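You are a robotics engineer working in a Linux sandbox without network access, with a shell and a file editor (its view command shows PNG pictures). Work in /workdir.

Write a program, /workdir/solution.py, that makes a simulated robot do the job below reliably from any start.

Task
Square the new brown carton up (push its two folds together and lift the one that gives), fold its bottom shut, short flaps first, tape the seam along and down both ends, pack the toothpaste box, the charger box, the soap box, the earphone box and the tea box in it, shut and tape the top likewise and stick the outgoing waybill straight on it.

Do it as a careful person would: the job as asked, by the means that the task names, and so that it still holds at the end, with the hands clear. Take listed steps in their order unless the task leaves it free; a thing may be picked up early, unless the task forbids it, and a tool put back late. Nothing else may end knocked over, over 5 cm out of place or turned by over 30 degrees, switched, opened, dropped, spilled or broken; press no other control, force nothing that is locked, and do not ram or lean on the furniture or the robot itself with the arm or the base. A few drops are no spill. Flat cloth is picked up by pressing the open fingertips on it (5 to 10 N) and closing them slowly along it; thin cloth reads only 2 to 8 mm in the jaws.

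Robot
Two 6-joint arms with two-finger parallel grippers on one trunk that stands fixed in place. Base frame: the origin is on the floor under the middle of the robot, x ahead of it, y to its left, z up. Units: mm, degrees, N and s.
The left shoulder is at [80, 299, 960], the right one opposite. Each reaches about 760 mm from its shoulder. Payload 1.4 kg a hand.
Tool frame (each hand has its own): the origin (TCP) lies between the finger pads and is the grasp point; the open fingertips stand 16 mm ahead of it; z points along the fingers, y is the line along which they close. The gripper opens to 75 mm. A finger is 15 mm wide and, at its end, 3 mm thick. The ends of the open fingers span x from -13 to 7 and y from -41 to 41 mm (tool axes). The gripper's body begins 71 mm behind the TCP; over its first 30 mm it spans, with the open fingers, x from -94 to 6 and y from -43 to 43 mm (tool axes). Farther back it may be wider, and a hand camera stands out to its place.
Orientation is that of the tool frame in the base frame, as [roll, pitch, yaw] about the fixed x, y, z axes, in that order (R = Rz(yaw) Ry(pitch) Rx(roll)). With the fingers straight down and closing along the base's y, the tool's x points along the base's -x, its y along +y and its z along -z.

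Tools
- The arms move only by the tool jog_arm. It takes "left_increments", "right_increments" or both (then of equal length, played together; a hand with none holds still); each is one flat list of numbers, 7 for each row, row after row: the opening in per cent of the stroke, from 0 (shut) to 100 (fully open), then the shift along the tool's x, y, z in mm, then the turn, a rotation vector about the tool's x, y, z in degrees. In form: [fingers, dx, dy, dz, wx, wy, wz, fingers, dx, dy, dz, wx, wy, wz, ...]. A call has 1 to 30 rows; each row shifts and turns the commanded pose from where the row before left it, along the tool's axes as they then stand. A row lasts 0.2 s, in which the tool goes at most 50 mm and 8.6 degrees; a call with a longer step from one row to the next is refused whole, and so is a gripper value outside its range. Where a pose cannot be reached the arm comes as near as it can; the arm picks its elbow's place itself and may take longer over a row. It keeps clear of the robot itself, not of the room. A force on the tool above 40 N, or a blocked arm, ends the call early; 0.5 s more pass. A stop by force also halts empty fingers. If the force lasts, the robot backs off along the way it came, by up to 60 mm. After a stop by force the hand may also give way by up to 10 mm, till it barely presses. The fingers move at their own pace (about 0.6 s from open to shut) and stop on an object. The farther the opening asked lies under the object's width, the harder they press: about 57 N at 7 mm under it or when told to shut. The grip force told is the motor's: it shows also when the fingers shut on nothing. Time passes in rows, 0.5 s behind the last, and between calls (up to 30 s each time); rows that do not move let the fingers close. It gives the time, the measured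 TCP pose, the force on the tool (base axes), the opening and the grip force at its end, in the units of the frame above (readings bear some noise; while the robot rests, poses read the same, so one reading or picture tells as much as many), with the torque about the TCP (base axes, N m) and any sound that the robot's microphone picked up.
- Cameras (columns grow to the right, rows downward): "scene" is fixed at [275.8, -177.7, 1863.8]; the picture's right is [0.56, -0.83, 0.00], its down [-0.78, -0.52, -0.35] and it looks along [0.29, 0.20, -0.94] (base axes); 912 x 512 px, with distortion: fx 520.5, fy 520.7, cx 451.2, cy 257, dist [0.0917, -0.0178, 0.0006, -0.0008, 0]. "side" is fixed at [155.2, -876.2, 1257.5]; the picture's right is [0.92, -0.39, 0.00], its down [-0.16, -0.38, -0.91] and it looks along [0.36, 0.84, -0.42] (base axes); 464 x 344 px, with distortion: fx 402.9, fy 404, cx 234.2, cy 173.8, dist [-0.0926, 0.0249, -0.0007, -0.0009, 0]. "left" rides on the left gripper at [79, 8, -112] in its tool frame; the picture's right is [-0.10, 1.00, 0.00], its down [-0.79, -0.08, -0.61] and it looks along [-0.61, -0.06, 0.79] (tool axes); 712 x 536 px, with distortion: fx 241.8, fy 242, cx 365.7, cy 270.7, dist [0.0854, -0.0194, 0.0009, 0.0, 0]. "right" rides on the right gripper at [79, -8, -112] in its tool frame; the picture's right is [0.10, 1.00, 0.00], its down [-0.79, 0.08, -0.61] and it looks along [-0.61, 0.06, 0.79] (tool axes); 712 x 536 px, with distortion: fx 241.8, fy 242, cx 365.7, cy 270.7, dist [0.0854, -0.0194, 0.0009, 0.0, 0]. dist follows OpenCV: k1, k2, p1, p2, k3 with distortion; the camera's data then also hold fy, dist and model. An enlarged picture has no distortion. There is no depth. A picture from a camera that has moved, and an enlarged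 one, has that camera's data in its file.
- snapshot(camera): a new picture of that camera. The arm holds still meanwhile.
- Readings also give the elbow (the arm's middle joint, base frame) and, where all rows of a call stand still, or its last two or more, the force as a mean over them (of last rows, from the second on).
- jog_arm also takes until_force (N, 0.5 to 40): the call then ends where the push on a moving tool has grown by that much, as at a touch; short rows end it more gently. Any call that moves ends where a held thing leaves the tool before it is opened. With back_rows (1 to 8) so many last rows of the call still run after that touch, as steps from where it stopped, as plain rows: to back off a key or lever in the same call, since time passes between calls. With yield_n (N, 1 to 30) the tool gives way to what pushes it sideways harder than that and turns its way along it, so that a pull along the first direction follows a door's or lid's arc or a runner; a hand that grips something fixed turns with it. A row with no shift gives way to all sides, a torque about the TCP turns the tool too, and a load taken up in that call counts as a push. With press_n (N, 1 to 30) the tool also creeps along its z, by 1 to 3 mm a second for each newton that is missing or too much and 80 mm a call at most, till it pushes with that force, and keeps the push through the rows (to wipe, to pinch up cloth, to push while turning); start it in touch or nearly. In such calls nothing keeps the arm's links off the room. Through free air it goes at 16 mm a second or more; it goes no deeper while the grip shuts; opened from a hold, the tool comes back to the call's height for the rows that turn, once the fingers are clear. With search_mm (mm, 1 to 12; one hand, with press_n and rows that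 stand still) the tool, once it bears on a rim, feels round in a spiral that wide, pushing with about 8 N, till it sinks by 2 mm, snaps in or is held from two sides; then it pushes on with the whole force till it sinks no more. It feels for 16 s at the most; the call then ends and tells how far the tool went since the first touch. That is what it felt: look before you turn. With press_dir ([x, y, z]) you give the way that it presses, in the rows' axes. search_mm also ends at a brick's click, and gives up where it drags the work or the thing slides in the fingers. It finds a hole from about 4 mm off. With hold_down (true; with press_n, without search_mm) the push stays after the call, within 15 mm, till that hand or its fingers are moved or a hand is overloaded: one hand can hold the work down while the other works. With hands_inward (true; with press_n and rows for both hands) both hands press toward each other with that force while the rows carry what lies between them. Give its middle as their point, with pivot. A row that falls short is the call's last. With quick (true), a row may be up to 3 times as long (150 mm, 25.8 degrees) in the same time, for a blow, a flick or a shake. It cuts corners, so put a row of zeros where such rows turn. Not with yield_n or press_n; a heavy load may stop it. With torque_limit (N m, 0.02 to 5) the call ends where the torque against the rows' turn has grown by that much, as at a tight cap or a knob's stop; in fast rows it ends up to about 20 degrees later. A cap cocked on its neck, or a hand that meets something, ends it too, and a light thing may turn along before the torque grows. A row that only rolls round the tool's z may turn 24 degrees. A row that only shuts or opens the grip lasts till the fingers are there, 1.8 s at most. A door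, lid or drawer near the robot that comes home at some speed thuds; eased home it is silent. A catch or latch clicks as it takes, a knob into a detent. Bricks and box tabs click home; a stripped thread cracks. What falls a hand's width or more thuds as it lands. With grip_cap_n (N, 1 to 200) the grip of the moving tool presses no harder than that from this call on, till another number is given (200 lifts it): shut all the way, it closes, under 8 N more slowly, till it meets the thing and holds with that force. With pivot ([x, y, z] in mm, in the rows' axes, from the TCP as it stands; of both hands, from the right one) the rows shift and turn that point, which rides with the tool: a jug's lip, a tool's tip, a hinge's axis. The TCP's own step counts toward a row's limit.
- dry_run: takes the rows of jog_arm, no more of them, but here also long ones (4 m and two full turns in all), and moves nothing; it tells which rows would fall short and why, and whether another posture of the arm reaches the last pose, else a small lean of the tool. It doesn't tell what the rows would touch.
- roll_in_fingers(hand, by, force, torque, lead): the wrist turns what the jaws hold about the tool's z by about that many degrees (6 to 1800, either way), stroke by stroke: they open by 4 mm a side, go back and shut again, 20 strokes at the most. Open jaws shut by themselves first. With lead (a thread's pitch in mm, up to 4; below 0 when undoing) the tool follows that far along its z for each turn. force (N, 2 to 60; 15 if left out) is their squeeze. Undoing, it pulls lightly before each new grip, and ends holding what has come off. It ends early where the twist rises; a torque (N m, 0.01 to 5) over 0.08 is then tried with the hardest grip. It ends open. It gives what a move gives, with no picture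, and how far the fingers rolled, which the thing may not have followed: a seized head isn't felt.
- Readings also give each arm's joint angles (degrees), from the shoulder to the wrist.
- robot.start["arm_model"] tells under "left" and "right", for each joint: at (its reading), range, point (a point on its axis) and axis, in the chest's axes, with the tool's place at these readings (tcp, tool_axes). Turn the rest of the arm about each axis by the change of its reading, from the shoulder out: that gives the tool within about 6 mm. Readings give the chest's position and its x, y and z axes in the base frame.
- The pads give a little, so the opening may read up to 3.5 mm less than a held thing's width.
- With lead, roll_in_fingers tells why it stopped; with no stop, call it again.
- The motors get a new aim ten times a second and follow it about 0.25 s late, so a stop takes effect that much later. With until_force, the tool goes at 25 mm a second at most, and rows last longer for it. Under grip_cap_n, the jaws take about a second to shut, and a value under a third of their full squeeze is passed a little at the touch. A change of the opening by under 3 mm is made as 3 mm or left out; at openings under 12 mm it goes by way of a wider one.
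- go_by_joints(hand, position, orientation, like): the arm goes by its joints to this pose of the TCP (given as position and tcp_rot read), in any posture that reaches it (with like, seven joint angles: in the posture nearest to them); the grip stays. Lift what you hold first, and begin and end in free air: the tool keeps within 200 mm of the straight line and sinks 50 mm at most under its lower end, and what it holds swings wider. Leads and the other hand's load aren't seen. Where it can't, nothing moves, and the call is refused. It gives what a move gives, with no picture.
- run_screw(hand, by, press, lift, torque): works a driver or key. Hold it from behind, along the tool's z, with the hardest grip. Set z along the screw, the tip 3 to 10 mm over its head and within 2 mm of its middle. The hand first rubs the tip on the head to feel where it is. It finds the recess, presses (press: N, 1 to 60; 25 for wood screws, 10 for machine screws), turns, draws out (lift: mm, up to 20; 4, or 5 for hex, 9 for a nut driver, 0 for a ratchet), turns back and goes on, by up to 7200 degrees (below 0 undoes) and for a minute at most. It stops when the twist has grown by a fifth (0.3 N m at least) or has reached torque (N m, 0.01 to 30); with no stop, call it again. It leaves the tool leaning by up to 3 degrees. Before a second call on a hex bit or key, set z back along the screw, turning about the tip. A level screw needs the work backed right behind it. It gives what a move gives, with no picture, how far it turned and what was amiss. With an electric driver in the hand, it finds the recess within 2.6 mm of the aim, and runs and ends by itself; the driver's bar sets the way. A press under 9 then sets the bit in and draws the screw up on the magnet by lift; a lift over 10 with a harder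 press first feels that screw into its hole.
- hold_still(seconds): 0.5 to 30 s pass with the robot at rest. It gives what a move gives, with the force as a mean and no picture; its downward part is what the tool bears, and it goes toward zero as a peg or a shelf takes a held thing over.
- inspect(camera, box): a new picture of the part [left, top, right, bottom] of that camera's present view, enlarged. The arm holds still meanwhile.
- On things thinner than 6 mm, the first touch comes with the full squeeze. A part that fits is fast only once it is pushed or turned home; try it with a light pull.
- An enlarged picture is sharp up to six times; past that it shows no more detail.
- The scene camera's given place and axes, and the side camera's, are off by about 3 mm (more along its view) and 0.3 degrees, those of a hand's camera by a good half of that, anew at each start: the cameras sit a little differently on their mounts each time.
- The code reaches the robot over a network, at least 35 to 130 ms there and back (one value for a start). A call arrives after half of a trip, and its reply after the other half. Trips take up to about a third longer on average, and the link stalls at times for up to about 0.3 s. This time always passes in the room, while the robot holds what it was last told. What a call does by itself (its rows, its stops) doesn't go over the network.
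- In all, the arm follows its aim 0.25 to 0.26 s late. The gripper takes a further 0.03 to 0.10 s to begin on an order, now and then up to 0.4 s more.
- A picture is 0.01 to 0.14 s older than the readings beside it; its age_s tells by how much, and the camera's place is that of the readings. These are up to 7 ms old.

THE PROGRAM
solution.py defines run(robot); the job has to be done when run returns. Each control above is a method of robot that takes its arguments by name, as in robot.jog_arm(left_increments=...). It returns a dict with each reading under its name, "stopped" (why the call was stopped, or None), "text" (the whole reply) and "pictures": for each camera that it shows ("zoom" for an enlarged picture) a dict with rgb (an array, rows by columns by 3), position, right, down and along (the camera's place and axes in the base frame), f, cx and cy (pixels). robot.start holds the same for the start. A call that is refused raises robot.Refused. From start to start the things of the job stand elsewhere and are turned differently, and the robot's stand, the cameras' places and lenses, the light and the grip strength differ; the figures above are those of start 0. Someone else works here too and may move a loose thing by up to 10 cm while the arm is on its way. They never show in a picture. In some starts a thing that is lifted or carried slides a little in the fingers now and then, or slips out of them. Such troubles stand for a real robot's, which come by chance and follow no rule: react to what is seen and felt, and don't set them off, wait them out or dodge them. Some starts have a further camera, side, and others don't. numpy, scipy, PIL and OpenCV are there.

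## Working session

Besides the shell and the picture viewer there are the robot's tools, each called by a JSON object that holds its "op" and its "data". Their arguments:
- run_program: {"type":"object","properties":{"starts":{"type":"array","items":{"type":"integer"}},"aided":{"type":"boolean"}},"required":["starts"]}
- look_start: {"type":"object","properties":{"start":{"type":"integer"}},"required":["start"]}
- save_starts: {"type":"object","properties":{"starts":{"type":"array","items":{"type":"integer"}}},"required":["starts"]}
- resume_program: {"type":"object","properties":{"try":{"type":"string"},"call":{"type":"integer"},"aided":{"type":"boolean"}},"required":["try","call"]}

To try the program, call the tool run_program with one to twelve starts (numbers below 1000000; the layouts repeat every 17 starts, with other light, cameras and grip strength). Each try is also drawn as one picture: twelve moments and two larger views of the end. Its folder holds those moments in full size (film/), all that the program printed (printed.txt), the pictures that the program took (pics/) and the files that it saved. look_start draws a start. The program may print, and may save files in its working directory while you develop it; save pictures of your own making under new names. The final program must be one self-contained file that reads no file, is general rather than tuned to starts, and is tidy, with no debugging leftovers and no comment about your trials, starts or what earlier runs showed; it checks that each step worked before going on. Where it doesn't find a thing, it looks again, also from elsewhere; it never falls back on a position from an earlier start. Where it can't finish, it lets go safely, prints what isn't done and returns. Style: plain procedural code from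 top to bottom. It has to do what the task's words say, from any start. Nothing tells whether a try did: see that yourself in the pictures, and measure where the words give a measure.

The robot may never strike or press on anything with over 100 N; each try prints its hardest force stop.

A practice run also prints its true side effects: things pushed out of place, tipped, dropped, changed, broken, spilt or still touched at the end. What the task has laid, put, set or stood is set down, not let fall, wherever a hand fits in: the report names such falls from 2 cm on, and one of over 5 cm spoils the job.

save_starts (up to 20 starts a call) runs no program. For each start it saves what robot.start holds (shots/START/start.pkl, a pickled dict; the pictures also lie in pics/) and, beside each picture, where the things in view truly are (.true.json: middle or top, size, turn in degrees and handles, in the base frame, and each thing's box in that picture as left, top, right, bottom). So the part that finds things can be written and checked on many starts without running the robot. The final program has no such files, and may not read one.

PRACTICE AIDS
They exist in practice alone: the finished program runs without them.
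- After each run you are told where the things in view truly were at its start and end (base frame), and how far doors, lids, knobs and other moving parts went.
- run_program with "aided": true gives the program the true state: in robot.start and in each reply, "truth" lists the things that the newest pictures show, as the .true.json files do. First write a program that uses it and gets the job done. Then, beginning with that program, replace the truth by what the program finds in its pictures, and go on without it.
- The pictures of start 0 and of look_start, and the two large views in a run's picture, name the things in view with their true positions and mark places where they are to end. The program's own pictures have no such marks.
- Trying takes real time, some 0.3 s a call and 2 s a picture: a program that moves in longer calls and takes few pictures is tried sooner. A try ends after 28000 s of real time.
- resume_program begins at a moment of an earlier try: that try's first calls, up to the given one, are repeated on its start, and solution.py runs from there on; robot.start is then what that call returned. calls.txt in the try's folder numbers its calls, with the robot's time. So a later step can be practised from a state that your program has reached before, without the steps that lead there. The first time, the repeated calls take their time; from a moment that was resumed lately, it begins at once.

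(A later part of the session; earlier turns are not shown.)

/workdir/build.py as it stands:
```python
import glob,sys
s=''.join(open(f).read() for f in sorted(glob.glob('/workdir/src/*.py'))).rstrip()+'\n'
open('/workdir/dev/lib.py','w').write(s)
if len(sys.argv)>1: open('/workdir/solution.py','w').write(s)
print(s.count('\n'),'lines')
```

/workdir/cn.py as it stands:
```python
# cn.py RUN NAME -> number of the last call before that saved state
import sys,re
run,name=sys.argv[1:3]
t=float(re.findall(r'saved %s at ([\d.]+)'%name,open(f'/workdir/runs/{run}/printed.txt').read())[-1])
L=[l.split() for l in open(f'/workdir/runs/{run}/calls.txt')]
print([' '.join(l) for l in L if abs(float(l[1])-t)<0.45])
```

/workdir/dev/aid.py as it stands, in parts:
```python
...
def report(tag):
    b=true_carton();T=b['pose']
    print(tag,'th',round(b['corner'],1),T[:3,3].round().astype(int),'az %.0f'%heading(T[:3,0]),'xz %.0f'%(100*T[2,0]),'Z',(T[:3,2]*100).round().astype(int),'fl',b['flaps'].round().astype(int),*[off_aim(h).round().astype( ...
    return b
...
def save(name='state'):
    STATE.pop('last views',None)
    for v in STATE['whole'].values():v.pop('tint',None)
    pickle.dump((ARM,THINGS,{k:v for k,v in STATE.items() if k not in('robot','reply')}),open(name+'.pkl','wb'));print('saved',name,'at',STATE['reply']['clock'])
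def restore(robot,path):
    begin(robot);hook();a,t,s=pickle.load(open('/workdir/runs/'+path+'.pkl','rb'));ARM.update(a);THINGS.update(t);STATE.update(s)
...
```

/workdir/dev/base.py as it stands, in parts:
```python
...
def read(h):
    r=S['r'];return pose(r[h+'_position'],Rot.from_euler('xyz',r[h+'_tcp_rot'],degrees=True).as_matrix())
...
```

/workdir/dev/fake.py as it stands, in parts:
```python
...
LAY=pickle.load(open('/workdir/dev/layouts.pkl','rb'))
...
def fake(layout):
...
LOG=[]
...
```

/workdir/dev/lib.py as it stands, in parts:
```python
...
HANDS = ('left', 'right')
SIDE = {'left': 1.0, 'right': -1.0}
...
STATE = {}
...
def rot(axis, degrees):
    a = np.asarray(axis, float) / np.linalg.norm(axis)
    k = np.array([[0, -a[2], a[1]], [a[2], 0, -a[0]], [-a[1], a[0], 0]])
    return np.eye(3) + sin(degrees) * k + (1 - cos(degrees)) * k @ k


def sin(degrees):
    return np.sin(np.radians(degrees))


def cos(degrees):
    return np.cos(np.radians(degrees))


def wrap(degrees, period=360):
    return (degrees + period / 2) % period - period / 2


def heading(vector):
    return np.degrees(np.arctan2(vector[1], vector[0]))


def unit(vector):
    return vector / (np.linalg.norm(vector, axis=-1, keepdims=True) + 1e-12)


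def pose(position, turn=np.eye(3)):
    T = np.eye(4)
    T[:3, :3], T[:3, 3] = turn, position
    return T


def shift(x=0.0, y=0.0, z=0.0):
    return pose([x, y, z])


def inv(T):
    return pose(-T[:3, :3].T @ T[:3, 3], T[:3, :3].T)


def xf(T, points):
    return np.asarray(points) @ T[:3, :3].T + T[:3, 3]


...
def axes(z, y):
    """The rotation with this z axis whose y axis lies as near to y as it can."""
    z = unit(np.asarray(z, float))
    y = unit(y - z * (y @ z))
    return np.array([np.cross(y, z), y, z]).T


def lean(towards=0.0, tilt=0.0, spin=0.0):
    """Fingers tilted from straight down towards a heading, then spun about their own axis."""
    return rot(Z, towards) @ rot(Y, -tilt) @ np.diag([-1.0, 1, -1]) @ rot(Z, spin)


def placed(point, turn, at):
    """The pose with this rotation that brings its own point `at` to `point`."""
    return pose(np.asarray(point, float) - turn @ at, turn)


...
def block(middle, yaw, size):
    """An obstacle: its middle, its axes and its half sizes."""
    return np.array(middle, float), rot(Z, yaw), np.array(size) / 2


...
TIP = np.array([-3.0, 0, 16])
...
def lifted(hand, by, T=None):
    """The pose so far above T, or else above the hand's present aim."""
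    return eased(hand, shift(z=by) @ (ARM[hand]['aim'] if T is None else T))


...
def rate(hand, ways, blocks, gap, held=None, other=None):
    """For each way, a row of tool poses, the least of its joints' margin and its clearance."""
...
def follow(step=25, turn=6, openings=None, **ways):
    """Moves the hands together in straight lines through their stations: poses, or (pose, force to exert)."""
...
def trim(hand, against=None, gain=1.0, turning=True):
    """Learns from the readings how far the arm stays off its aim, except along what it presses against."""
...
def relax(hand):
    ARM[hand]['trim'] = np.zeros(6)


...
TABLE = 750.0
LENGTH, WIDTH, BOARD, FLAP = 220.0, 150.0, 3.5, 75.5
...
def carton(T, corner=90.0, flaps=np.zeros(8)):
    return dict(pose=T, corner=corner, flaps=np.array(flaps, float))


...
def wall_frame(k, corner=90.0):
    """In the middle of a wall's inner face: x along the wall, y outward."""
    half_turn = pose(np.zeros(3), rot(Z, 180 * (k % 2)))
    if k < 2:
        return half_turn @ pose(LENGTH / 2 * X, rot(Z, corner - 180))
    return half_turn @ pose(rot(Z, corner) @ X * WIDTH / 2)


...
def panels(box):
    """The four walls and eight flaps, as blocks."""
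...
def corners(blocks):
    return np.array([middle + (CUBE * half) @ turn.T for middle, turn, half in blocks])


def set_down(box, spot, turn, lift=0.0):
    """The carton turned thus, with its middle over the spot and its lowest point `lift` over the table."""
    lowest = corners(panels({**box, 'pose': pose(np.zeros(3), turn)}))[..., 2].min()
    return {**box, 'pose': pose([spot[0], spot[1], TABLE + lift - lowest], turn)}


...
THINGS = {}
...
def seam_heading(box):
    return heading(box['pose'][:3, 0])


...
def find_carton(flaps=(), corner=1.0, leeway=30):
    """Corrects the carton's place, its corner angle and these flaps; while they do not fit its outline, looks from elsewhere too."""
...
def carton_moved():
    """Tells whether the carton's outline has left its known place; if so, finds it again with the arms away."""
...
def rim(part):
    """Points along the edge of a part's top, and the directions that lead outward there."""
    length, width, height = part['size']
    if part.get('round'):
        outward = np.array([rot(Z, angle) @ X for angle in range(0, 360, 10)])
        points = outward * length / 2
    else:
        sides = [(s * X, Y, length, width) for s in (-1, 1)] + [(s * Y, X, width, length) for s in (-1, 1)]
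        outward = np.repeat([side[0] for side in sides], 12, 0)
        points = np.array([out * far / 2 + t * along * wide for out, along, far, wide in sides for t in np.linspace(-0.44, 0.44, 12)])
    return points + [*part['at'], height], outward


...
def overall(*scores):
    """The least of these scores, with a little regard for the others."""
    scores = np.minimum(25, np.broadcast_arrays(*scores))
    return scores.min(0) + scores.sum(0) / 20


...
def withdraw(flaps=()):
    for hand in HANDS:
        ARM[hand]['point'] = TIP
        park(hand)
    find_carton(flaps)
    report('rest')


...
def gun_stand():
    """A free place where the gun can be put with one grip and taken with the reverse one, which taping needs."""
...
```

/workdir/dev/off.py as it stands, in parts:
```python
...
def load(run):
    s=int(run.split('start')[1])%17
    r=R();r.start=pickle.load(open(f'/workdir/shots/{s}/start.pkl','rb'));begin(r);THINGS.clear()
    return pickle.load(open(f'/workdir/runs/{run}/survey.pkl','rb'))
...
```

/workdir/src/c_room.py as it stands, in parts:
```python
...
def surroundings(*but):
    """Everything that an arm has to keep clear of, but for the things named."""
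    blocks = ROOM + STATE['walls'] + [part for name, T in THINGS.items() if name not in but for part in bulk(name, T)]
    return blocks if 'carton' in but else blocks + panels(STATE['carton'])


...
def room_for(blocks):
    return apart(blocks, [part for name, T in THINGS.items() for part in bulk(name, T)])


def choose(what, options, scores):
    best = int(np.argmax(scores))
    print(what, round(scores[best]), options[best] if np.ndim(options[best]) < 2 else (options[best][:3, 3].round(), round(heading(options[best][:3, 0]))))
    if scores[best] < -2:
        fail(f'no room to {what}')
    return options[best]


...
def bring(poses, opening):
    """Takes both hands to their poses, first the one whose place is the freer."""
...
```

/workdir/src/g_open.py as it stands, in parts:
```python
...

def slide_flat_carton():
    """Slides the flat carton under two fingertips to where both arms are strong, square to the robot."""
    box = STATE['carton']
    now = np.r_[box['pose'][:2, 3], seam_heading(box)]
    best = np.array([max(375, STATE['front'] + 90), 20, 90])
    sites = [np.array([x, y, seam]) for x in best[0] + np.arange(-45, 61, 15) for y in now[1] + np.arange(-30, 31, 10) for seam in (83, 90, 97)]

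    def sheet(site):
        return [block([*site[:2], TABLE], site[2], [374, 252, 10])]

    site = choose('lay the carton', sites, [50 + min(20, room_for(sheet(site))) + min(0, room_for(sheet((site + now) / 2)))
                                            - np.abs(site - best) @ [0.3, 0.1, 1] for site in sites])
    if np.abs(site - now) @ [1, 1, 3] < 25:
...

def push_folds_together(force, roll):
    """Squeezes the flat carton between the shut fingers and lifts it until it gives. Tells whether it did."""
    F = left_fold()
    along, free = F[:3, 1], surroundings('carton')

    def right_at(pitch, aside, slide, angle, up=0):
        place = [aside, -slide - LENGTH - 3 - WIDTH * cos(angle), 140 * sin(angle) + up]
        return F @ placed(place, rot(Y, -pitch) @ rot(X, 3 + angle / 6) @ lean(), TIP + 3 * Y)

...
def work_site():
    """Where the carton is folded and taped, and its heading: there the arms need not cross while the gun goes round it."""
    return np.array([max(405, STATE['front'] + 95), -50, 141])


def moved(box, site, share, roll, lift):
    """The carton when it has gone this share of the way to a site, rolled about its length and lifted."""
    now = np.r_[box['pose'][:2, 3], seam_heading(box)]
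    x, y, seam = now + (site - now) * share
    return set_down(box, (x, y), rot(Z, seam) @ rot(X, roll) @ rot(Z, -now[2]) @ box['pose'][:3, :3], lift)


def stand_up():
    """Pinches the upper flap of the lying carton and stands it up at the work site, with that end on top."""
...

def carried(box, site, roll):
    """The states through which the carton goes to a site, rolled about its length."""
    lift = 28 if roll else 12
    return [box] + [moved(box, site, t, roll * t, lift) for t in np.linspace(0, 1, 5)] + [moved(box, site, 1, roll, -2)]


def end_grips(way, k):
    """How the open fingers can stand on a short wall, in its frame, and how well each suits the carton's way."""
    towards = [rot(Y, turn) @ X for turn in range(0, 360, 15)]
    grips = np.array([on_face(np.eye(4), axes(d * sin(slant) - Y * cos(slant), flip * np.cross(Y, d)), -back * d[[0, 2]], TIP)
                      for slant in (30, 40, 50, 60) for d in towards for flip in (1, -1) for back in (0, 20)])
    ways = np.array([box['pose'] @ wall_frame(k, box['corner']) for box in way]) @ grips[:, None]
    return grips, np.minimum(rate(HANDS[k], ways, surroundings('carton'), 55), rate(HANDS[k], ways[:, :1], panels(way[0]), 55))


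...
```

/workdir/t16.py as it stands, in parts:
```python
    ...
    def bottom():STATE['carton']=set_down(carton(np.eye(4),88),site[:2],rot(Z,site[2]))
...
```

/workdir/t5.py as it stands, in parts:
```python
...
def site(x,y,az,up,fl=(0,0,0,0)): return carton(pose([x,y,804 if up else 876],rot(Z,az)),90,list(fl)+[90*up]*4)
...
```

{"op": "resume_program", "data": {"try": "088_start0", "call": 512, "aided": true}}

```text
start 0: the program ran to its end; ended at 808 s after 120 calls; force stops 0; side effects: none; picture: runs/091_start0/film.png
truly, at the start (base frame, mm): new brown carton middle [505.0, 99.0, 752.0], turned -68.0 degrees; toothpaste box middle [484.0, 305.0, 767.0], turned -7.0 degrees; new brown carton inside top [463.0, 82.0, 828.0], turned -68.0 degrees; charger box middle [617.0, 342.0, 767.0], turned -9.0 degrees; soap box middle [493.0, 398.0, 765.0], turned 154.0 degrees; earphone box middle [725.0, 379.0, 764.0], turned 6.0 degrees; tea box middle [676.0, 196.0, 770.0], turned 105.0 degrees; outgoing waybill middle [545.0, -448.0, 825.0], turned -69.0 degrees; new brown carton front bottom flap middle [422.0, 66.0, 752.0], turned to 0.0 degrees (shut 90.0, open 0.0); new brown carton left bottom flap middle [413.0, 100.0, 758.0], turned to 0.0 degrees (shut 90.0, open 0.0); new brown carton back bottom flap middle [478.0, -74.0, 761.0], turned to 0.0 degrees (shut 90.0, open 0.0); new brown carton left wall middle [492.0, 131.0, 758.0], turned to 2.0 degrees (shut 90.0, open 0.0); new brown carton right bottom flap middle [495.0, -105.0, 754.0], turned to -0.0 degrees (shut 90.0, open 0.0); door lever middle [189.0, 572.0, 1021.0], turned to -0.0 degrees (shut 0.0, open 40.0); new brown carton left top flap middle [571.0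, 163.0, 758.0], turned to 0.0 degrees (shut 90.0, open 0.0); new brown carton back wall middle [560.0, -41.0, 761.0], turned to 178.0 degrees (shut 90.0, open 0.0)
truly, at the end (base frame, mm): new brown carton middle [447.0, -5.0, 876.0], turned -77.0 degrees; toothpaste box middle [484.0, 305.0, 767.0], turned -7.0 degrees; new brown carton inside top [521.0, 12.0, 921.0], turned -77.0 degrees; charger box middle [617.0, 342.0, 767.0], turned -9.0 degrees; soap box middle [493.0, 398.0, 765.0], turned 154.0 degrees; earphone box middle [725.0, 379.0, 764.0], turned 6.0 degrees; tea box middle [676.0, 196.0, 770.0], turned 105.0 degrees; outgoing waybill middle [545.0, -448.0, 825.0], turned -69.0 degrees; new brown carton right wall middle [547.0, -100.0, 876.0], turned to 87.4 degrees (shut 90.0, open 0.0); new brown carton left wall middle [497.0, 118.0, 876.0], turned to 87.4 degrees (shut 90.0, open 0.0); new brown carton right bottom flap middle [540.0, -62.0, 922.0], turned to 92.1 degrees (shut 90.0, open 0.0); new brown carton right top flap middle [547.0, -100.0, 792.0], turned to 0.2 degrees (shut 90.0, open 0.0); new brown carton left bottom flap middle [504.0, 81.0, 923.0], turned to 90.2 degrees (shut 90.0, open 0.0); new brown carton back bottom flap middle [560.0, 15.0, 927.0], turned to 89.8 degrees (shut 90.0, open 0.0); new brown carton front bottom flap middle [484.0, 4.0, 927.0], turned to 90.1 degrees (shut 90.0, open 0.0); new brown carton back wall middle [598.0, 23.0, 876.0], turned to 92.6 degrees (shut 90.0, open 0.0)
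truly, parts that move: new brown carton front bottom flap turns from 90 (shut) to 0 (open) degrees: 0 at the start, 0 to 90.2 on the way, 90.1 at the end; new brown carton left bottom flap turns from 90 (shut) to 0 (open) degrees: 0 at the start, 0 to 90.4 on the way, 90.2 at the end; new brown carton back bottom flap turns from 90 (shut) to 0 (open) degrees: 0 at the start, 0 to 90.3 on the way, 89.8 at the end; new brown carton left wall turns from 90 (shut) to 0 (open) degrees: 2 at the start, 2 to 87.4 on the way, 87.4 at the end; new brown carton right bottom flap turns from 90 (shut) to 0 (open) degrees: -0 at the start, -0 to 92.3 on the way, 92.1 at the end; door lever turns from 0 (shut) to 40 (open) degrees: -0 at the start, -0 to -0 on the way, -0 at the end; new brown carton left top flap turns from 90 (shut) to 0 (open) degrees: 0 at the start, 0 to 0 on the way, 0 at the end; new brown carton back wall turns from 90 (shut) to 0 (open) degrees: 178 at the start, 92.6 to 178 on the way, 92.6 at the end
9 30 60 0 0 sq z875[0 0][ 0 -2][12  0] up z875[0 0][-2 23][12 25] hold z875[0 0][-3 23][12 25]
9 30 60 73 0 sq z875[0 0][ 7 -4][ 9 -4] up z875[0 0][ 6 22][ 9 22] hold z875[0 0][ 6 22][ 9 22]
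16 30 60 73 0 sq z878[ 0 -3][ 4 -6][10 -4] up z880[ 1 -5][ 1 19][ 9 19] hold z880[ 1 -5][ 1 19][ 9 19]
9 30 60 73 180 sq z875[0 0][6 2][8 2] up z875[0 0][ 9 26][10 26] hold z875[0 0][ 9 26][10 26]
9 15 60 73 0 sq z876[0 1][11  1][7 3] up z899[1 1][10  1][6 3] hold z899[1 1][10  1][6 3]
9 30 0 73 0 margin [-4, 16]
9 30 60 0 90 sq z876[ 0 -1][-1  2][ 9 -4] up z875[0 0][ 3 26][ 9 20] hold z876[0 0][ 3 26][ 9 21]
```

```bash
cd /workdir; python3 -c "
import pickle;print(pickle.load(open('runs/085_start0/taped.pkl','rb'))[2]['front'])"; python3 - <<'E'
s=open('/workdir/src/g_open.py').read()
s=s.replace("-back * d[[0, 2]], TIP)\n                      for slant in (30, 40, 50, 60) for d in towards for flip in (1, -1) for back in (0, 20)])","(0, 0), TIP)\n                      for slant in (12, 16) for d in towards for flip in (1, -1)])").replace("range(0, 360, 15)]\n    grips","range(0, 360, 10)]\n    grips")
open('/workdir/src/g_open.py','w').write(s)
E
python3 build.py; cat > t18.py <<'E'
import sys; sys.path.insert(0,'/workdir/dev')
from fake import *
for L in map(int,sys.argv[1:]):
    r=fake(L);site=work_site();STATE['stand']=gun_stand();THINGS['gun']=STATE['stand']
    print(L,STATE['front'],site,THINGS['gun'][:2,3])
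    b=set_down(carton(np.eye(4),88,[90]*4+[0]*4),site[:2]+[15,10],rot(Z,site[2]+10))
    for x in (360,400,440,480):
      for y in (-40,0,40):
        o=[]
        for az in (80,85,90,95,100):
            s=np.array([x,y,az]);b1=moved(b,s,1,0,0);w2=carried(b1,np.array([x,y,az]),90)
            o.append([round(end_grips(w2,k)[1].max()) for k in (0,1)])
        print(x,y,*o)
E
time python3 -W ignore t18.py 0
```

```text
308
1703 lines
0 312 [407 -50 141] [ 360. -240.]
360 -40 [13, 4] [15, 12] [12, 6] [10, 0] [10, 0]
360 0 [3, 5] [13, 15] [16, 13] [11, -2] [7, -1]
360 40 [-5, 7] [0, 12] [8, 11] [12, -1] [8, 7]
400 -40 [10, 13] [13, 5] [13, -1] [13, 0] [15, 0]
400 0 [3, 12] [6, 8] [13, -1] [13, 3] [12, -1]
400 40 [0, 10] [0, 5] [4, 2] [13, 11] [13, 21]
440 -40 [8, -1] [13, -1] [13, 0] [13, -1] [16, -1]
440 0 [3, 3] [4, -1] [5, 7] [13, 0] [13, 1]
440 40 [-15, 6] [-3, 6] [-1, 21] [0, 22] [14, 13]
480 -40 [8, 0] [10, 0] [13, 0] [13, 1] [15, -12]
480 0 [-2, 10] [0, 10] [4, 1] [8, 15] [13, 9]
480 40 [-45, 19] [-6, 22] [0, 21] [0, 21] [0, 17]
real	0m4.793s
user	0m4.809s
sys	0m0.111s
```

```bash
cd /workdir; python3 - <<'E'
s=open('/workdir/src/g_open.py').read()
a=s.index("def slide_flat_carton");b=s.index("def push_folds_together")
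s=s[:a]+'''def site_of(box):
    return np.r_[box['pose'][:2, 3], seam_heading(box)]


def drag_carton(site, span):
    """Slides the carton to a site under two fingertips, which press on its top this far from its middle."""
    box = STATE['carton']
    top = corners(panels(box))[..., 2].max() - 1
    stations = 2 + int(np.abs(site - site_of(box)) @ [1, 1, 2] / 60)
    frames = [pose([*at[:2], top], rot(Z, at[2] - 90)) for at in np.linspace(site_of(box), site, stations)]
    options = [(inward, tilt, ahead) for inward in (0, 30, 60) for tilt in (0, 10, 20, 30, 40) for ahead in (-30, 0, 30)]
    ways, other = {}, None
    for hand in HANDS:
        tries = np.array([[placed(xf(F, [ahead, span * SIDE[hand], 0]), lean(-inward * SIDE[hand], tilt), TIP) for F in frames]
                          for inward, tilt, ahead in options])
        scores = rate(hand, np.concatenate([shift(z=25) @ tries[:, :1], tries], 1), surroundings('carton'), 0)
        ways[hand] = choose('press on the carton', tries, np.minimum(scores, 20) + [sin(o[0]) * o[1] / 4 - abs(o[2]) / 10 for o in options])
    bring({hand: shift(z=25) @ ways[hand][0] for hand in HANDS}, 0)
    if carton_moved():
        return drag_carton(site, span)
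    follow(10, **{hand: [way[0], (way[0], -8 * Z)] for hand, way in ways.items()})
    for k in range(1, stations):
        follow(10, **{hand: (way[k], 2.5 * unit(way[k][:3, 3] - way[k - 1][:3, 3]) - 8 * Z) for hand, way in ways.items()})
        for hand in HANDS:
            trim(hand, Z, 0.7, turning=False)
        report('dragged')
    for hand in HANDS:
        relax(hand)
    follow(10, **{hand: [way[-1], lifted(hand, 45, way[-1])] for hand, way in ways.items()})
    STATE['carton'] = moved(box, site, 1, 0, 0)


def slide_flat_carton():
    """Slides the flat carton to where both arms are strong, square to the robot."""
    now = site_of(STATE['carton'])
    best = np.array([max(375, STATE['front'] + 90), 20, 90])
    sites = [np.array([x, y, seam]) for x in best[0] + np.arange(-45, 61, 15) for y in now[1] + np.arange(-30, 31, 10) for seam in (83, 90, 97)]

    def sheet(site):
        return [block([*site[:2], TABLE], site[2], [374, 252, 10])]

    site = choose('lay the carton', sites, [50 + min(20, room_for(sheet(site))) + min(0, room_for(sheet((site + now) / 2)))
                                            - np.abs(site - best) @ [0.3, 0.1, 1] for site in sites])
    if np.abs(site - now) @ [1, 1, 3] > 25:
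        drag_carton(site, 115)
        find_carton(corner=0.1)
        report('slid')


'''+s[b:]
s=s.replace('''    now = np.r_[box['pose'][:2, 3], seam_heading(box)]
    x, y, seam = now''','''    now = site_of(box)
    x, y, seam = now''')
a=s.index("def carried(")
s=s[:a]+'''def lay_down():
    """Squeezes the standing carton between two fingertips and tips it away from the robot, on to its side.

    The tips hold only while they stand nearly square to the walls, so they keep their slant and spin as the carton rolls.
    """
    box = STATE['carton']
    C = box['pose']
    edge = pose(xf(C, [0, -WIDTH / 2 - BOARD, 0]) * [1, 1, 0] + TABLE * Z, C[:3, :3])
    rolls = (0, 12, 26, 42, 58, 74, 88)
    turns = [edge @ pose(np.zeros(3), rot(X, roll)) @ inv(edge) for roll in rolls]
    ways, pushes = {}, {}
    for k, hand in enumerate(HANDS):
        wall = C @ wall_frame(k, box['corner'])
        spot = xf(wall, [-50 * SIDE[hand], BOARD + 2, -24])
        tries = []
        for pitch in range(20, 101, 10):
            along = -cos(14) * wall[:3, 1] + sin(14) * C[:3, :3] @ [0, -sin(pitch), -cos(pitch)]
            tries += [[placed(xf(turn, spot), axes(along, rot(C[:3, 0], spin + roll) @ Z), TIP) for roll, turn in zip(rolls, turns)]
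                      for spin in range(0, 360, 15)]
        ways[hand], pushes[hand] = choose('take the carton by its ends', tries, rate(hand, tries, surroundings('carton'), 0)), -wall[:3, 1]

    def holding(k, inward, force=0):
        return {hand: (pose(inward * pushes[hand]) @ ways[hand][k], force * pushes[hand]) for hand in HANDS}

    bring({hand: T for hand, (T, _) in holding(0, -25).items()}, 0)
    if carton_moved():
        return lay_down()
    report('near')
    follow(6, **holding(0, 2))
    follow(8, **holding(0, 4, 9))
    report('squeezed')
    for k in range(1, len(rolls)):
        follow(10, 4, **holding(k, 4, 9))
        for hand in HANDS:
            trim(hand, pushes[hand], 0.5, turning=False)
        report('rolled')
    for hand in HANDS:
        relax(hand)
    follow(8, **holding(-1, 0))
    follow(12, **holding(-1, -30))
    lying = edge @ pose(np.zeros(3), rot(X, 90)) @ inv(edge) @ C @ pose(np.zeros(3), rot(X, 180))
    STATE['carton'] = carton(lying, 180 - box['corner'], box['flaps'][[5, 4, 7, 6, 1, 0, 3, 2]])
    STATE['flipped'] = True
    withdraw()


def turn_over():
    """Lays the carton on its side with the open end towards the robot, and stands it up on its taped bottom."""
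    drag_carton(np.array([max(350, STATE['front'] + 75), 0, 90]), 80)
    withdraw()
    save('turned')
    lay_down()
    save('rolled')
    stand_up()
'''
open('/workdir/src/g_open.py','w').write(s)
s=open('/workdir/src/c_room.py').read()
s=s.replace("options[best] if np.ndim(options[best]) < 2 else (options[best][:3, 3].round(), round(heading(options[best][:3, 0]))))","options[best] if np.ndim(options[best]) < 2 else best)")
open('/workdir/src/c_room.py','w').write(s)
E
python3 build.py; cat > t18.py <<'E'
import sys; sys.path.insert(0,'/workdir/dev')
from fake import *
for L in map(int,sys.argv[1:]):
    r=fake(L);site=work_site();STATE['stand']=gun_stand();THINGS['gun']=STATE['stand'];LOG.clear()
    STATE['carton']=set_down(carton(np.eye(4),88,[90]*4+[0]*4),site[:2]+[15,10],rot(Z,site[2]+10))
    try:turn_over()
    except RuntimeError as e:LOG.append(str(e))
    print(L,STATE['front'],*LOG)
E
time python3 -W ignore t18.py 0 9 16 5 7
```

```text
1718 lines
0 312 press:29 press:29 take:18 take:20 pinch:20
9 152 press:29 press:29 take:18 take:20 the left arm cannot reach [302. 158. 853.]
16 304 press:29 press:29 take:18 take:20 pinch:20
5 172 press:29 press:29 take:18 take:19 the left arm cannot reach [302. 158. 853.]
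7 180 press:29 press:29 take:17 take:19 pinch:20
real	0m10.408s
user	0m10.393s
sys	0m0.151s
```

```bash
cd /workdir; python3 - <<'E'
s=open('/workdir/src/g_open.py').read()
a=s.index("    box = STATE['carton']\n    C = box['pose']\n    edge = pose(xf(C, [0, -WIDTH");b=s.index("    def holding(k, inward")
s=s[:a]+'''    box = STATE['carton']
    C = box['pose']
    rolls = (0, 12, 26, 42, 58, 74, 88)
    way = [moved(box, site_of(box), 0, roll, 5 * sin(2 * roll))['pose'] for roll in rolls]
    ways, pushes = {}, {}
    for k, hand in enumerate(HANDS):
        spot = xf(wall_frame(k, box['corner']), [-50 * SIDE[hand], BOARD + 2, -24])
        pushes[hand] = -(C @ wall_frame(k, box['corner']))[:3, 1]
        slants = [cos(15) * pushes[hand] + sin(15) * C[:3, :3] @ [0, -sin(pitch), -cos(pitch)] for pitch in range(20, 101, 10)]
        tries = np.array([[placed(xf(T, spot), axes(along, rot(C[:3, 0], spin + roll) @ Z), TIP) for roll, T in zip(rolls, way)]
                          for along in slants for spin in range(0, 360, 15)])
        ends = pose(-30 * pushes[hand]) @ tries[:, [0, -1]]
        ways[hand] = choose('take the carton by its ends', tries, overall(*(rate(hand, poses, surroundings('carton'), 0) for poses in (tries, ends))))

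'''+s[b:]
s=s.replace("    lying = edge @ pose(np.zeros(3), rot(X, 90)) @ inv(edge) @ C @ pose(np.zeros(3), rot(X, 180))","    lying = moved(box, site_of(box), 0, 90, 0)['pose'] @ pose(np.zeros(3), rot(X, 180))")
s=s.replace("max(350, STATE['front'] + 75), 0, 90]","max(430, STATE['front'] + 115), 0, 90]")
open('/workdir/src/g_open.py','w').write(s)
E
python3 build.py; python3 -W ignore t18.py 0 9 16 5 7; cat > solution.py <<'E'
import sys; sys.path.insert(0,'/workdir/dev')
from aid import *
def run(robot):
    restore(robot,'085_start0/taped')
    turn_over()
    save('upright')
E
```

```text
1716 lines
0 312 press:29 press:29 take:20 take:20 pinch:20
9 152 press:29 press:29 take:20 take:21 pinch:20
16 304 press:29 press:29 take:20 take:21 pinch:20
5 172 press:29 press:29 take:20 take:21 pinch:20
7 180 press:29 press:29 take:20 take:21 pinch:20
```

{"op": "resume_program", "data": {"try": "085_start0", "call": 476, "aided": true}}

```text
start 0: the program ran to its end; ended at 732 s after 80 calls; force stops 0; side effects: none; picture: runs/092_start0/film.png
truly, at the start (base frame, mm): new brown carton middle [505.0, 99.0, 752.0], turned -68.0 degrees; toothpaste box middle [484.0, 305.0, 767.0], turned -7.0 degrees; new brown carton inside top [463.0, 82.0, 828.0], turned -68.0 degrees; charger box middle [617.0, 342.0, 767.0], turned -9.0 degrees; soap box middle [493.0, 398.0, 765.0], turned 154.0 degrees; earphone box middle [725.0, 379.0, 764.0], turned 6.0 degrees; tea box middle [676.0, 196.0, 770.0], turned 105.0 degrees; outgoing waybill middle [545.0, -448.0, 825.0], turned -69.0 degrees; new brown carton front bottom flap middle [422.0, 66.0, 752.0], turned to 0.0 degrees (shut 90.0, open 0.0); new brown carton left bottom flap middle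 [413.0, 100.0, 758.0], turned to 0.0 degrees (shut 90.0, open 0.0); new brown carton back bottom flap middle [478.0, -74.0, 761.0], turned to 0.0 degrees (shut 90.0, open 0.0); new brown carton left wall middle [492.0, 131.0, 758.0], turned to 2.0 degrees (shut 90.0, open 0.0); new brown carton right bottom flap middle [495.0, -105.0, 754.0], turned to -0.0 degrees (shut 90.0, open 0.0); door lever middle [189.0, 572.0, 1021.0], turned to -0.0 degrees (shut 0.0, open 40.0); new brown carton left top flap middle [571.0, 163.0, 758.0], turned to 0.0 degrees (shut 90.0, open 0.0); new brown carton back wall middle [560.0, -41.0, 761.0], turned to 178.0 degrees (shut 90.0, open 0.0)
truly, at the end (base frame, mm): new brown carton middle [454.0, 9.0, 802.0], turned -37.0 degrees; toothpaste box middle [484.0, 305.0, 767.0], turned -7.0 degrees; new brown carton inside top [408.0, -52.0, 758.0], turned -37.0 degrees; charger box middle [617.0, 342.0, 767.0], turned -9.0 degrees; soap box middle [493.0, 398.0, 765.0], turned 154.0 degrees; earphone box middle [725.0, 379.0, 764.0], turned 6.0 degrees; tea box middle [676.0, 196.0, 770.0], turned 105.0 degrees; outgoing waybill middle [545.0, -448.0, 825.0], turned -69.0 degrees; new brown carton back top flap middle [367.0, -117.0, 891.0], turned to 1.0 degrees (shut 90.0, open 0.0); door lever middle [189.0, 572.0, 1021.0], turned to -0.0 degrees (shut 0.0, open 40.0); blue tape gun middle [405.0, -308.0, 779.0], turned -69.0 degrees; new brown carton back wall middle [367.0, -117.0, 802.0], turned to 92.5 degrees (shut 90.0, open 0.0); new brown carton left top flap middle [322.0, 13.0, 887.0], turned to 1.0 degrees (shut 90.0, open 0.0); new brown carton right top flap middle [500.0, -121.0, 887.0], turned to 0.2 degrees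 (shut 90.0, open 0.0); new brown carton back bottom flap middle [390.0, -87.0, 752.0], turned to 90.2 degrees (shut 90.0, open 0.0); new brown carton left wall middle [321.0, 13.0, 802.0], turned to 87.5 degrees (shut 90.0, open 0.0)
truly, parts that move: new brown carton front bottom flap turns from 90 (shut) to 0 (open) degrees: 0 at the start, 0 to 90.3 on the way, 90.2 at the end; new brown carton left bottom flap turns from 90 (shut) to 0 (open) degrees: 0 at the start, 0 to 90.6 on the way, 89.9 at the end; new brown carton back bottom flap turns from 90 (shut) to 0 (open) degrees: 0 at the start, 0 to 90.4 on the way, 90.2 at the end; new brown carton left wall turns from 90 (shut) to 0 (open) degrees: 2 at the start, 2 to 87.5 on the way, 87.5 at the end; new brown carton right bottom flap turns from 90 (shut) to 0 (open) degrees: -0 at the start, -0 to 92.6 on the way, 90.8 at the end; door lever turns from 0 (shut) to 40 (open) degrees: -0 at the start, -0 to -0 on the way, -0 at the end; new brown carton left top flap turns from 90 (shut) to 0 (open) degrees: 0 at the start, 0 to 1 on the way, 1 at the end; new brown carton back wall turns from 90 (shut) to 0 (open) degrees: 178 at the start, 92.5 to 178 on the way, 92.5 at the end
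press on the carton 29 43
press on the carton 29 43
dragged th 87.5 [425 -26 875] az 141 xz 0 Z [  0   0 100] fl [91 93 90 90  1  0  0 -2] [-8 -9  4] [2 3 5] give 61 71
dragged th 87.5 [430 -10 875] az 119 xz 0 Z [  0   0 100] fl [91 93 90 90  1  0  0 -2] [-4 -2  3] [-1  4  5] give 54 70
dragged th 87.5 [436   4 875] az 100 xz 0 Z [  0   0 100] fl [91 93 90 90  1  0  0 -2] [-3 -1  3] [1 3 6] give 52 68
  found [427.  -2.] 99.8 87.4 [90. 90. 90. 90.  0.  0.  0.  0.] 0.96
rest th 87.5 [435   3 876] az 100 xz 0 Z [  0   0 100] fl [91 93 90 90  1  0  0 -2] [-2  0 -2] [-1  3  1] give 4 6
saved turned at 666.1
take the carton by its ends 25 80
take the carton by its ends 20 0
near th 87.5 [435   3 876] az 100 xz -0 Z [  0   0 100] fl [91 93 90 90  1  0 -1 -2] [-4 -1 -2] [0 0 1] give 4 9
squeezed th 87.5 [438   3 876] az 100 xz 0 Z [  0   0 100] fl [91 92 90 90  1  0 -1 -2] [ 0  1 -1] [ 2 -1 -1] give 12 19
rolled th 87.5 [437   4 890] az 101 xz -1 Z [20  5 98] fl [91 92 90 90  1  0 -1 -2] [-3  1 -3] [ 1 -2 -3] give 14 18
rolled th 87.5 [437   5 900] az 102 xz -2 Z [45 11 89] fl [90 92 90 90  1  0 -1 -2] [-4  2 -3] [ 1 -2 -1] give 15 17
rolled th 87.5 [429   3 880] az 103 xz -3 Z [87 21 45] fl [90 92 90 90  1  0 -1 -2] [-5  1 -1] [ 3 -4  0] give 14 18
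rolled th 87.5 [420   0 865] az 102 xz -1 Z [97 21  8] fl [90 91 90 90  1  0 -1 -2] [-1  2  0] [ 0 -4 -4] give 10 16
rolled th 87.5 [418  -2 847] az 103 xz -1 Z [ 95  21 -21] fl [90 91 90 90  1  0 -1 -2] [1 2 2] [ 2 -4 -1] give 9 20
rolled th 87.5 [422  -1 839] az 105 xz -0 Z [ 93  24 -28] fl [90 91 90 90  1  0 -1 -2] [-5  0 14] [ 2 -5 11] give 15 27
  found [417.  -3.] 102.8 92.1 [ 0.  0.  0.  0. 90. 90. 90. 90.] 0.99
rest th 92.5 [425   2 828] az 103 xz -0 Z [-97 -23   0] fl [ 0  1  1  0 91 90 90 90] [-2 -1  0] [-2  4  1] give 5 6
saved rolled at 702.1
pinch the flap 20 (-15, -1, 0)
pinched 2.7 th 92.5 [424   1 829] az 103 xz 0 Z [-98 -22   1] fl [  0   1   1 -11  91  90  90  90] [-2 -1  0] [ 1  1 12] give 4 20
up th 92.5 [397 -56 841] az 142 xz 2 Z [-18 -26  95] fl [ 0  1  1 -1 91 90 90 90] [-2 -1  0] [-4  1 -4] give 4 5
down th 92.5 [417 -45 811] az 142 xz 0 Z [-7 -9 99] fl [ 0  1  1 10 91 90 90 90] [-2 -1  0] [0 0 6] give 4 7
  found [402. -60.] 143.0 91.0 [ 0.  0.  0.  0. 90. 90. 90. 90.] 0.99
stands th 92.5 [410 -54 802] az 143 xz -0 Z [  0   1 100] fl [ 0  1  1 10 91 90 90 90] [-1 -1  1] [-2  3  1] give 4 4
saved upright at 731.1
```

```bash
cd /workdir; python3 cn.py 092_start0 upright; python3 - <<'E'
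import sys; sys.path.insert(0,'/workdir/dev')
from fake import *
for L in range(17):
    l=LAY[L];o=[]
    for n in BOXES:
        if n in l['things']:
            T=l['things'][n];v=T[:2,3]-[60,300]
            o.append('%s(%d,%d) r%d d%d'%(n[:2],T[0,3],T[1,3],np.linalg.norm(v),wrap(heading(T[:,0])-heading(v),180)))
    print(L,l['front'],l['left'],*o)
E
cat src/d_see.py | sed -n 1,200p
```

```text
['553 731.1 s jog_arm', '554 731.2 s inspect', '555 731.5 s snapshot']
0 312 532 to(484,305) r424 d-7 ch(617,342) r558 d-13 so(493,398) r443 d-38 ea(725,379) r669 d0 te(676,196) r624 d-65
1 260 588 to(337,377) r287 d62 ch(432,334) r373 d15 so(501,439) r462 d53 ea(554,339) r495 d-4 te(604,479) r572 d-73
2 308 600 to(387,363) r333 d-82 ch(661,464) r622 d-77 so(537,459) r502 d38 ea(710,148) r667 d10 te(566,330) r506 d34
3 220 488 to(408,337) r349 d-12 ch(341,250) r285 d-19 so(429,431) r391 d67 ea(642,289) r582 d59 te(592,41) r591 d86
4 224 548 to(390,443) r359 d67 ch(570,260) r511 d82 so(353,283) r293 d-61 ea(509,402) r460 d78 te(612,418) r564 d22
5 172 488 to(250,403) r216 d45 ch(538,76) r527 d3 so(374,387) r325 d67 ea(506,279) r446 d-4 te(236,237) r186 d-66
6 272 492 to(563,281) r503 d75 ch(656,434) r610 d-61 so(689,286) r629 d-59 ea(405,430) r368 d-41 te(399,265) r340 d-83
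7 180 588 to(257,386) r214 d49 ch(368,294) r308 d-23 so(396,424) r358 d44 ea(592,277) r532 d-46 te(546,425) r501 d56
8 172 592 to(290,407) r253 d85 ch(393,397) r346 d81 so(471,513) r462 d77 ea(586,466) r551 d30 te(513,292) r453 d5
9 152 560 to(207,385) r169 d39 ch(523,171) r480 d-85 so(308,459) r294 d43 ea(311,332) r253 d-8 te(420,348) r363 d-82
10 264 548 to(331,329) r272 d84 ch(673,205) r620 d72 so(715,365) r658 d-59 ea(451,366) r396 d72 te(541,412) r493 d83
11 220 548 to(276,359) r223 d79 ch(364,342) r306 d-64 so(566,417) r519 d-84 ea(491,239) r435 d-83 te(453,465) r426 d-52
12 220 444 to(410,199) r364 d1 ch(437,389) r387 d-57 so(403,290) r343 d6 ea(576,178) r530 d-69 te(312,344) r255 d58
13 264 540 to(364,427) r329 d-86 ch(571,468) r537 d-44 so(629,335) r570 d-45 ea(556,224) r501 d85 te(671,159) r627 d-61
14 216 544 to(300,350) r245 d81 ch(580,115) r551 d-7 so(403,390) r354 d-9 ea(608,253) r550 d-66 te(545,479) r516 d9
15 220 488 to(326,326) r267 d37 ch(459,268) r400 d-41 so(463,440) r426 d-53 ea(587,210) r534 d16 te(592,393) r540 d-5
16 304 548 to(378,442) r348 d52 ch(420,312) r360 d26 so(568,400) r517 d-71 ea(683,219) r628 d-48 te(666,398) r613 d-64


# ---------------------------------------------------------------- pictures

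CAMERA_AT = np.array([79.0, 0, -112])
TABLE_GREEN = np.array([-0.19, -0.17])
SIGHT = unit(np.array([-0.26, 0, 1]))


def take_view(camera, picture):
    place = pose(picture['position'], np.array([picture['right'], picture['down'], picture['along']]).T)
    lens = np.array([[picture['f'], 0, picture['cx']], [0, picture.get('fy', picture['f']), picture['cy']], [0, 0, 1]])
    view = dict(camera=camera, rgb=picture['rgb'], lens=lens, dist=np.array(picture.get('dist', np.zeros(5)), float), place=place,
                arms=[as_obstacle(hand, joints(hand), finger_gap(hand), ARM[hand]['held']) for hand in HANDS if hand != camera])
    if camera in HANDS:
        view.update(q=joints(camera), gap=finger_gap(camera), place=inv(reading(camera)) @ place)
    return view


def look(camera, point=None, radius=200):
    """A new picture; enlarged about a point, if one is given."""
    robot, whole = STATE['robot'], STATE['whole'].get(camera)
    if camera in HANDS:
        wait(0.6)
    if point is not None and whole is not None:
        whole = {**whole, 'q': joints(camera)} if camera in HANDS else whole
        size = np.array(whole['rgb'].shape[1::-1])
        half = radius * whole['lens'][0, 0] / np.linalg.norm(view_pose(whole)[:3, 3] - point) * size / size[1]
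        middle = np.clip(project(whole, point)[0], half, size - half)
        if (half < size / 2).all():
            box = np.r_[middle - half, middle + half].astype(int).tolist()
            return take_view(camera, note(robot.inspect(camera=camera, box=box))['pictures']['zoom'])
    STATE['whole'][camera] = take_view(camera, note(robot.snapshot(camera=camera))['pictures'][camera])
    return STATE['whole'][camera]


def view_pose(view):
    if view['camera'] in HANDS:
        return tool_pose(view['camera'], view['q']) @ pose(ARM[view['camera']]['errors'][9:]) @ view['place']
    error = STATE['scene error']
    return pose(view['place'][:3, 3] + error[:3], from_vector(error[3:]) @ view['place'][:3, :3])


def project(view, points):
    """The pixels at which points are seen; far outside the picture for those that lie beside or behind the camera."""
    x, y, z = xf(inv(view_pose(view)), np.reshape(points, (-1, 3))).T
    ahead = z > 0.5 * np.hypot(x, y)
    x, y = x / np.where(ahead, z, 1e9), y / np.where(ahead, z, 1e9)
    r, (k1, k2, p1, p2, _) = x * x + y * y, view['dist']
    grow = 1 + k1 * r + k2 * r * r
    flat = np.c_[x * grow + 2 * p1 * x * y + p2 * (r + 2 * x * x), y * grow + 2 * p2 * x * y + p1 * (r + 2 * y * y), np.ones(len(x))]
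    return np.where(ahead[:, None], flat @ view['lens'][:2].T, -1e4)


def sight_lines(view, pixels):
    """The directions, in the camera's axes, in which these pixels look."""
    if len(pixels) == 0:
        return np.zeros((0, 3))
    flat = cv2.undistortPoints(np.array(pixels, float).reshape(-1, 1, 2), view['lens'], view['dist'])[:, 0]
    return unit(np.c_[flat, np.ones(len(flat))])


def on_plane(view, pixels, height):
    T = view_pose(view)
    rays = sight_lines(view, pixels) @ T[:3, :3].T
    return T[:3, 3] + rays * (height - T[2, 3]) / np.minimum(rays[:, 2:], -1e-3)


def sample(view, image, points, outside=0):
    """What an image that goes with this view shows at points in space, laid out in rows and columns."""
    pixels = project(view, points).reshape(points.shape[:2] + (2,)).astype('f4')
    return cv2.remap(image.astype('f4'), pixels, None, cv2.INTER_LINEAR, borderValue=(outside,) * 3)


def grid(frame, xs, ys):
    return xf(frame, np.stack(np.meshgrid(xs, ys, [0.0], indexing='ij'), -1)[:, :, 0])


def tint(view):
    """For each pixel, how much redder, bluer and brighter it is than the table, as logarithms."""
    if 'tint' not in view:
        red, green, blue = np.log(cv2.GaussianBlur(view['rgb'].astype('f4'), (0, 0), 0.8) + 4).transpose(2, 0, 1)
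        colour = np.dstack([red - green, blue - green, green])
        if view['camera'] not in STATE['table colour']:
            seen = sample(view, colour, grid(shift(z=TABLE), np.arange(330, 620, 6), np.arange(-500, 500, 6))).reshape(-1, 3)
            seen = seen[(seen[:, 2] > 3.9) & (np.abs(seen[:, :2] - TABLE_GREEN).max(1) < 0.14)]
            alike = (np.abs(seen[::8, None, :2] - seen[:, :2]).max(2) < 0.025)
            STATE['table colour'][view['camera']] = np.median(seen[alike[np.argmax(alike.sum(1))]], 0)
        view['tint'] = (colour - STATE['table colour'][view['camera']]).transpose(2, 0, 1)
    return view['tint']


def is_table(view, within=0.11):
    red, blue, light = tint(view)
    return (np.hypot(red, blue) < within) & (light > -1.1)


def is_brown(view):
    red, blue, light = tint(view)
    return (red > 0.18) & (blue < -0.08) & (np.abs(red - blue - 0.58) < 0.25) & (light > -1.6)


def grow(mask, by):
    """Widens a mask by so many pixels, or narrows it."""
    disc = cv2.getStructuringElement(cv2.MORPH_ELLIPSE, (2 * abs(by) + 1,) * 2)
    return (cv2.dilate if by > 0 else cv2.erode)(mask.astype('u1'), disc) > 0


def patches(mask, least):
    """The connected parts of a mask that have at least so many pixels, the largest first."""
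    _, labels, stats, _ = cv2.connectedComponentsWithStats(mask.astype('u1'), connectivity=4)
    return [labels == k for k in 1 + np.argsort(-stats[1:, 4]) if stats[k, 4] >= least]


def outline(view, inside, thing, most=160):
    """Sight lines along the border of `inside`, where it runs between the thing and the bare table."""
    border = grow(inside, 1) & ~grow(inside, -1) & grow(grow(is_table(view), -1), 4) & grow(thing, 3)
    pixels = np.argwhere(border)[:, ::-1]
    return view, sight_lines(view, np.random.default_rng(0).permutation(pixels)[:most])


def ray_gaps(outlines, blocks):
    """By how much each sight line misses the blocks; below zero, how deep it runs through them."""
    places = [view_pose(view) for view, _ in outlines]
    origins = np.concatenate([np.tile(T[:3, 3], (len(lines), 1)) for T, (_, lines) in zip(places, outlines)])
    rays = np.concatenate([lines @ T[:3, :3].T for T, (_, lines) in zip(places, outlines)])
    middles, turns, halves = map(np.array, zip(*blocks))
    along, one, two = rays @ turns, [1, 2, 0], [2, 0, 1]
    reach = halves[:, None, one] * np.abs(along[..., two]) + halves[:, None, two] * np.abs(along[..., one])
    gaps = np.abs(np.cross((origins - middles[:, None]) @ turns, along)) - reach
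    return (gaps / np.sqrt(np.maximum(1 - along ** 2, 1e-6))).max(2).min(0)


def fit(gaps, guess, leeway, scales=(12, 4, 1.5)):
    """The values near the guess that make the gaps small, outliers aside, and the gaps that remain."""
    guess, leeway = np.array(guess, float), np.array(leeway, float)

    def errors(change, scale):
        miss = gaps(guess + change * leeway) / scale
        return np.r_[np.sign(miss) * np.sqrt(np.log1p(miss ** 2)) / 3, change]

    change = np.zeros(len(guess))
    for scale in scales:
        change = least_squares(errors, change, args=(scale,), ftol=1e-3, xtol=1e-3, max_nfev=15).x
    return guess + change * leeway, gaps(guess + change * leeway)


def viewpoints(hand, target, distances, blocks):
    """Hand poses, and their postures, that show the target from these distances."""
    turns = [lean(towards, tilt, towards - yaw) for towards in range(-180, 180, 30) for tilt in range(0, 61, 15)
             for yaw in range(-90, 91, 30) if tilt or not towards]
    poses = np.array([placed(target - distance * turn @ SIGHT, turn, CAMERA_AT) for turn in turns for distance in distances])
    poses = poses[(margin(posture(hand, poses)) > 10) & (poses[:, 0] @ np.r_[CAMERA_AT, 1] > min(target[0] - 90, 230))]
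    if len(poses):
        poses = poses[clearance(hand, posture(hand, poses), blocks, 75, ARM[hand]['held'], other_arm(hand)) > 30]
    return poses, posture(hand, poses)
```

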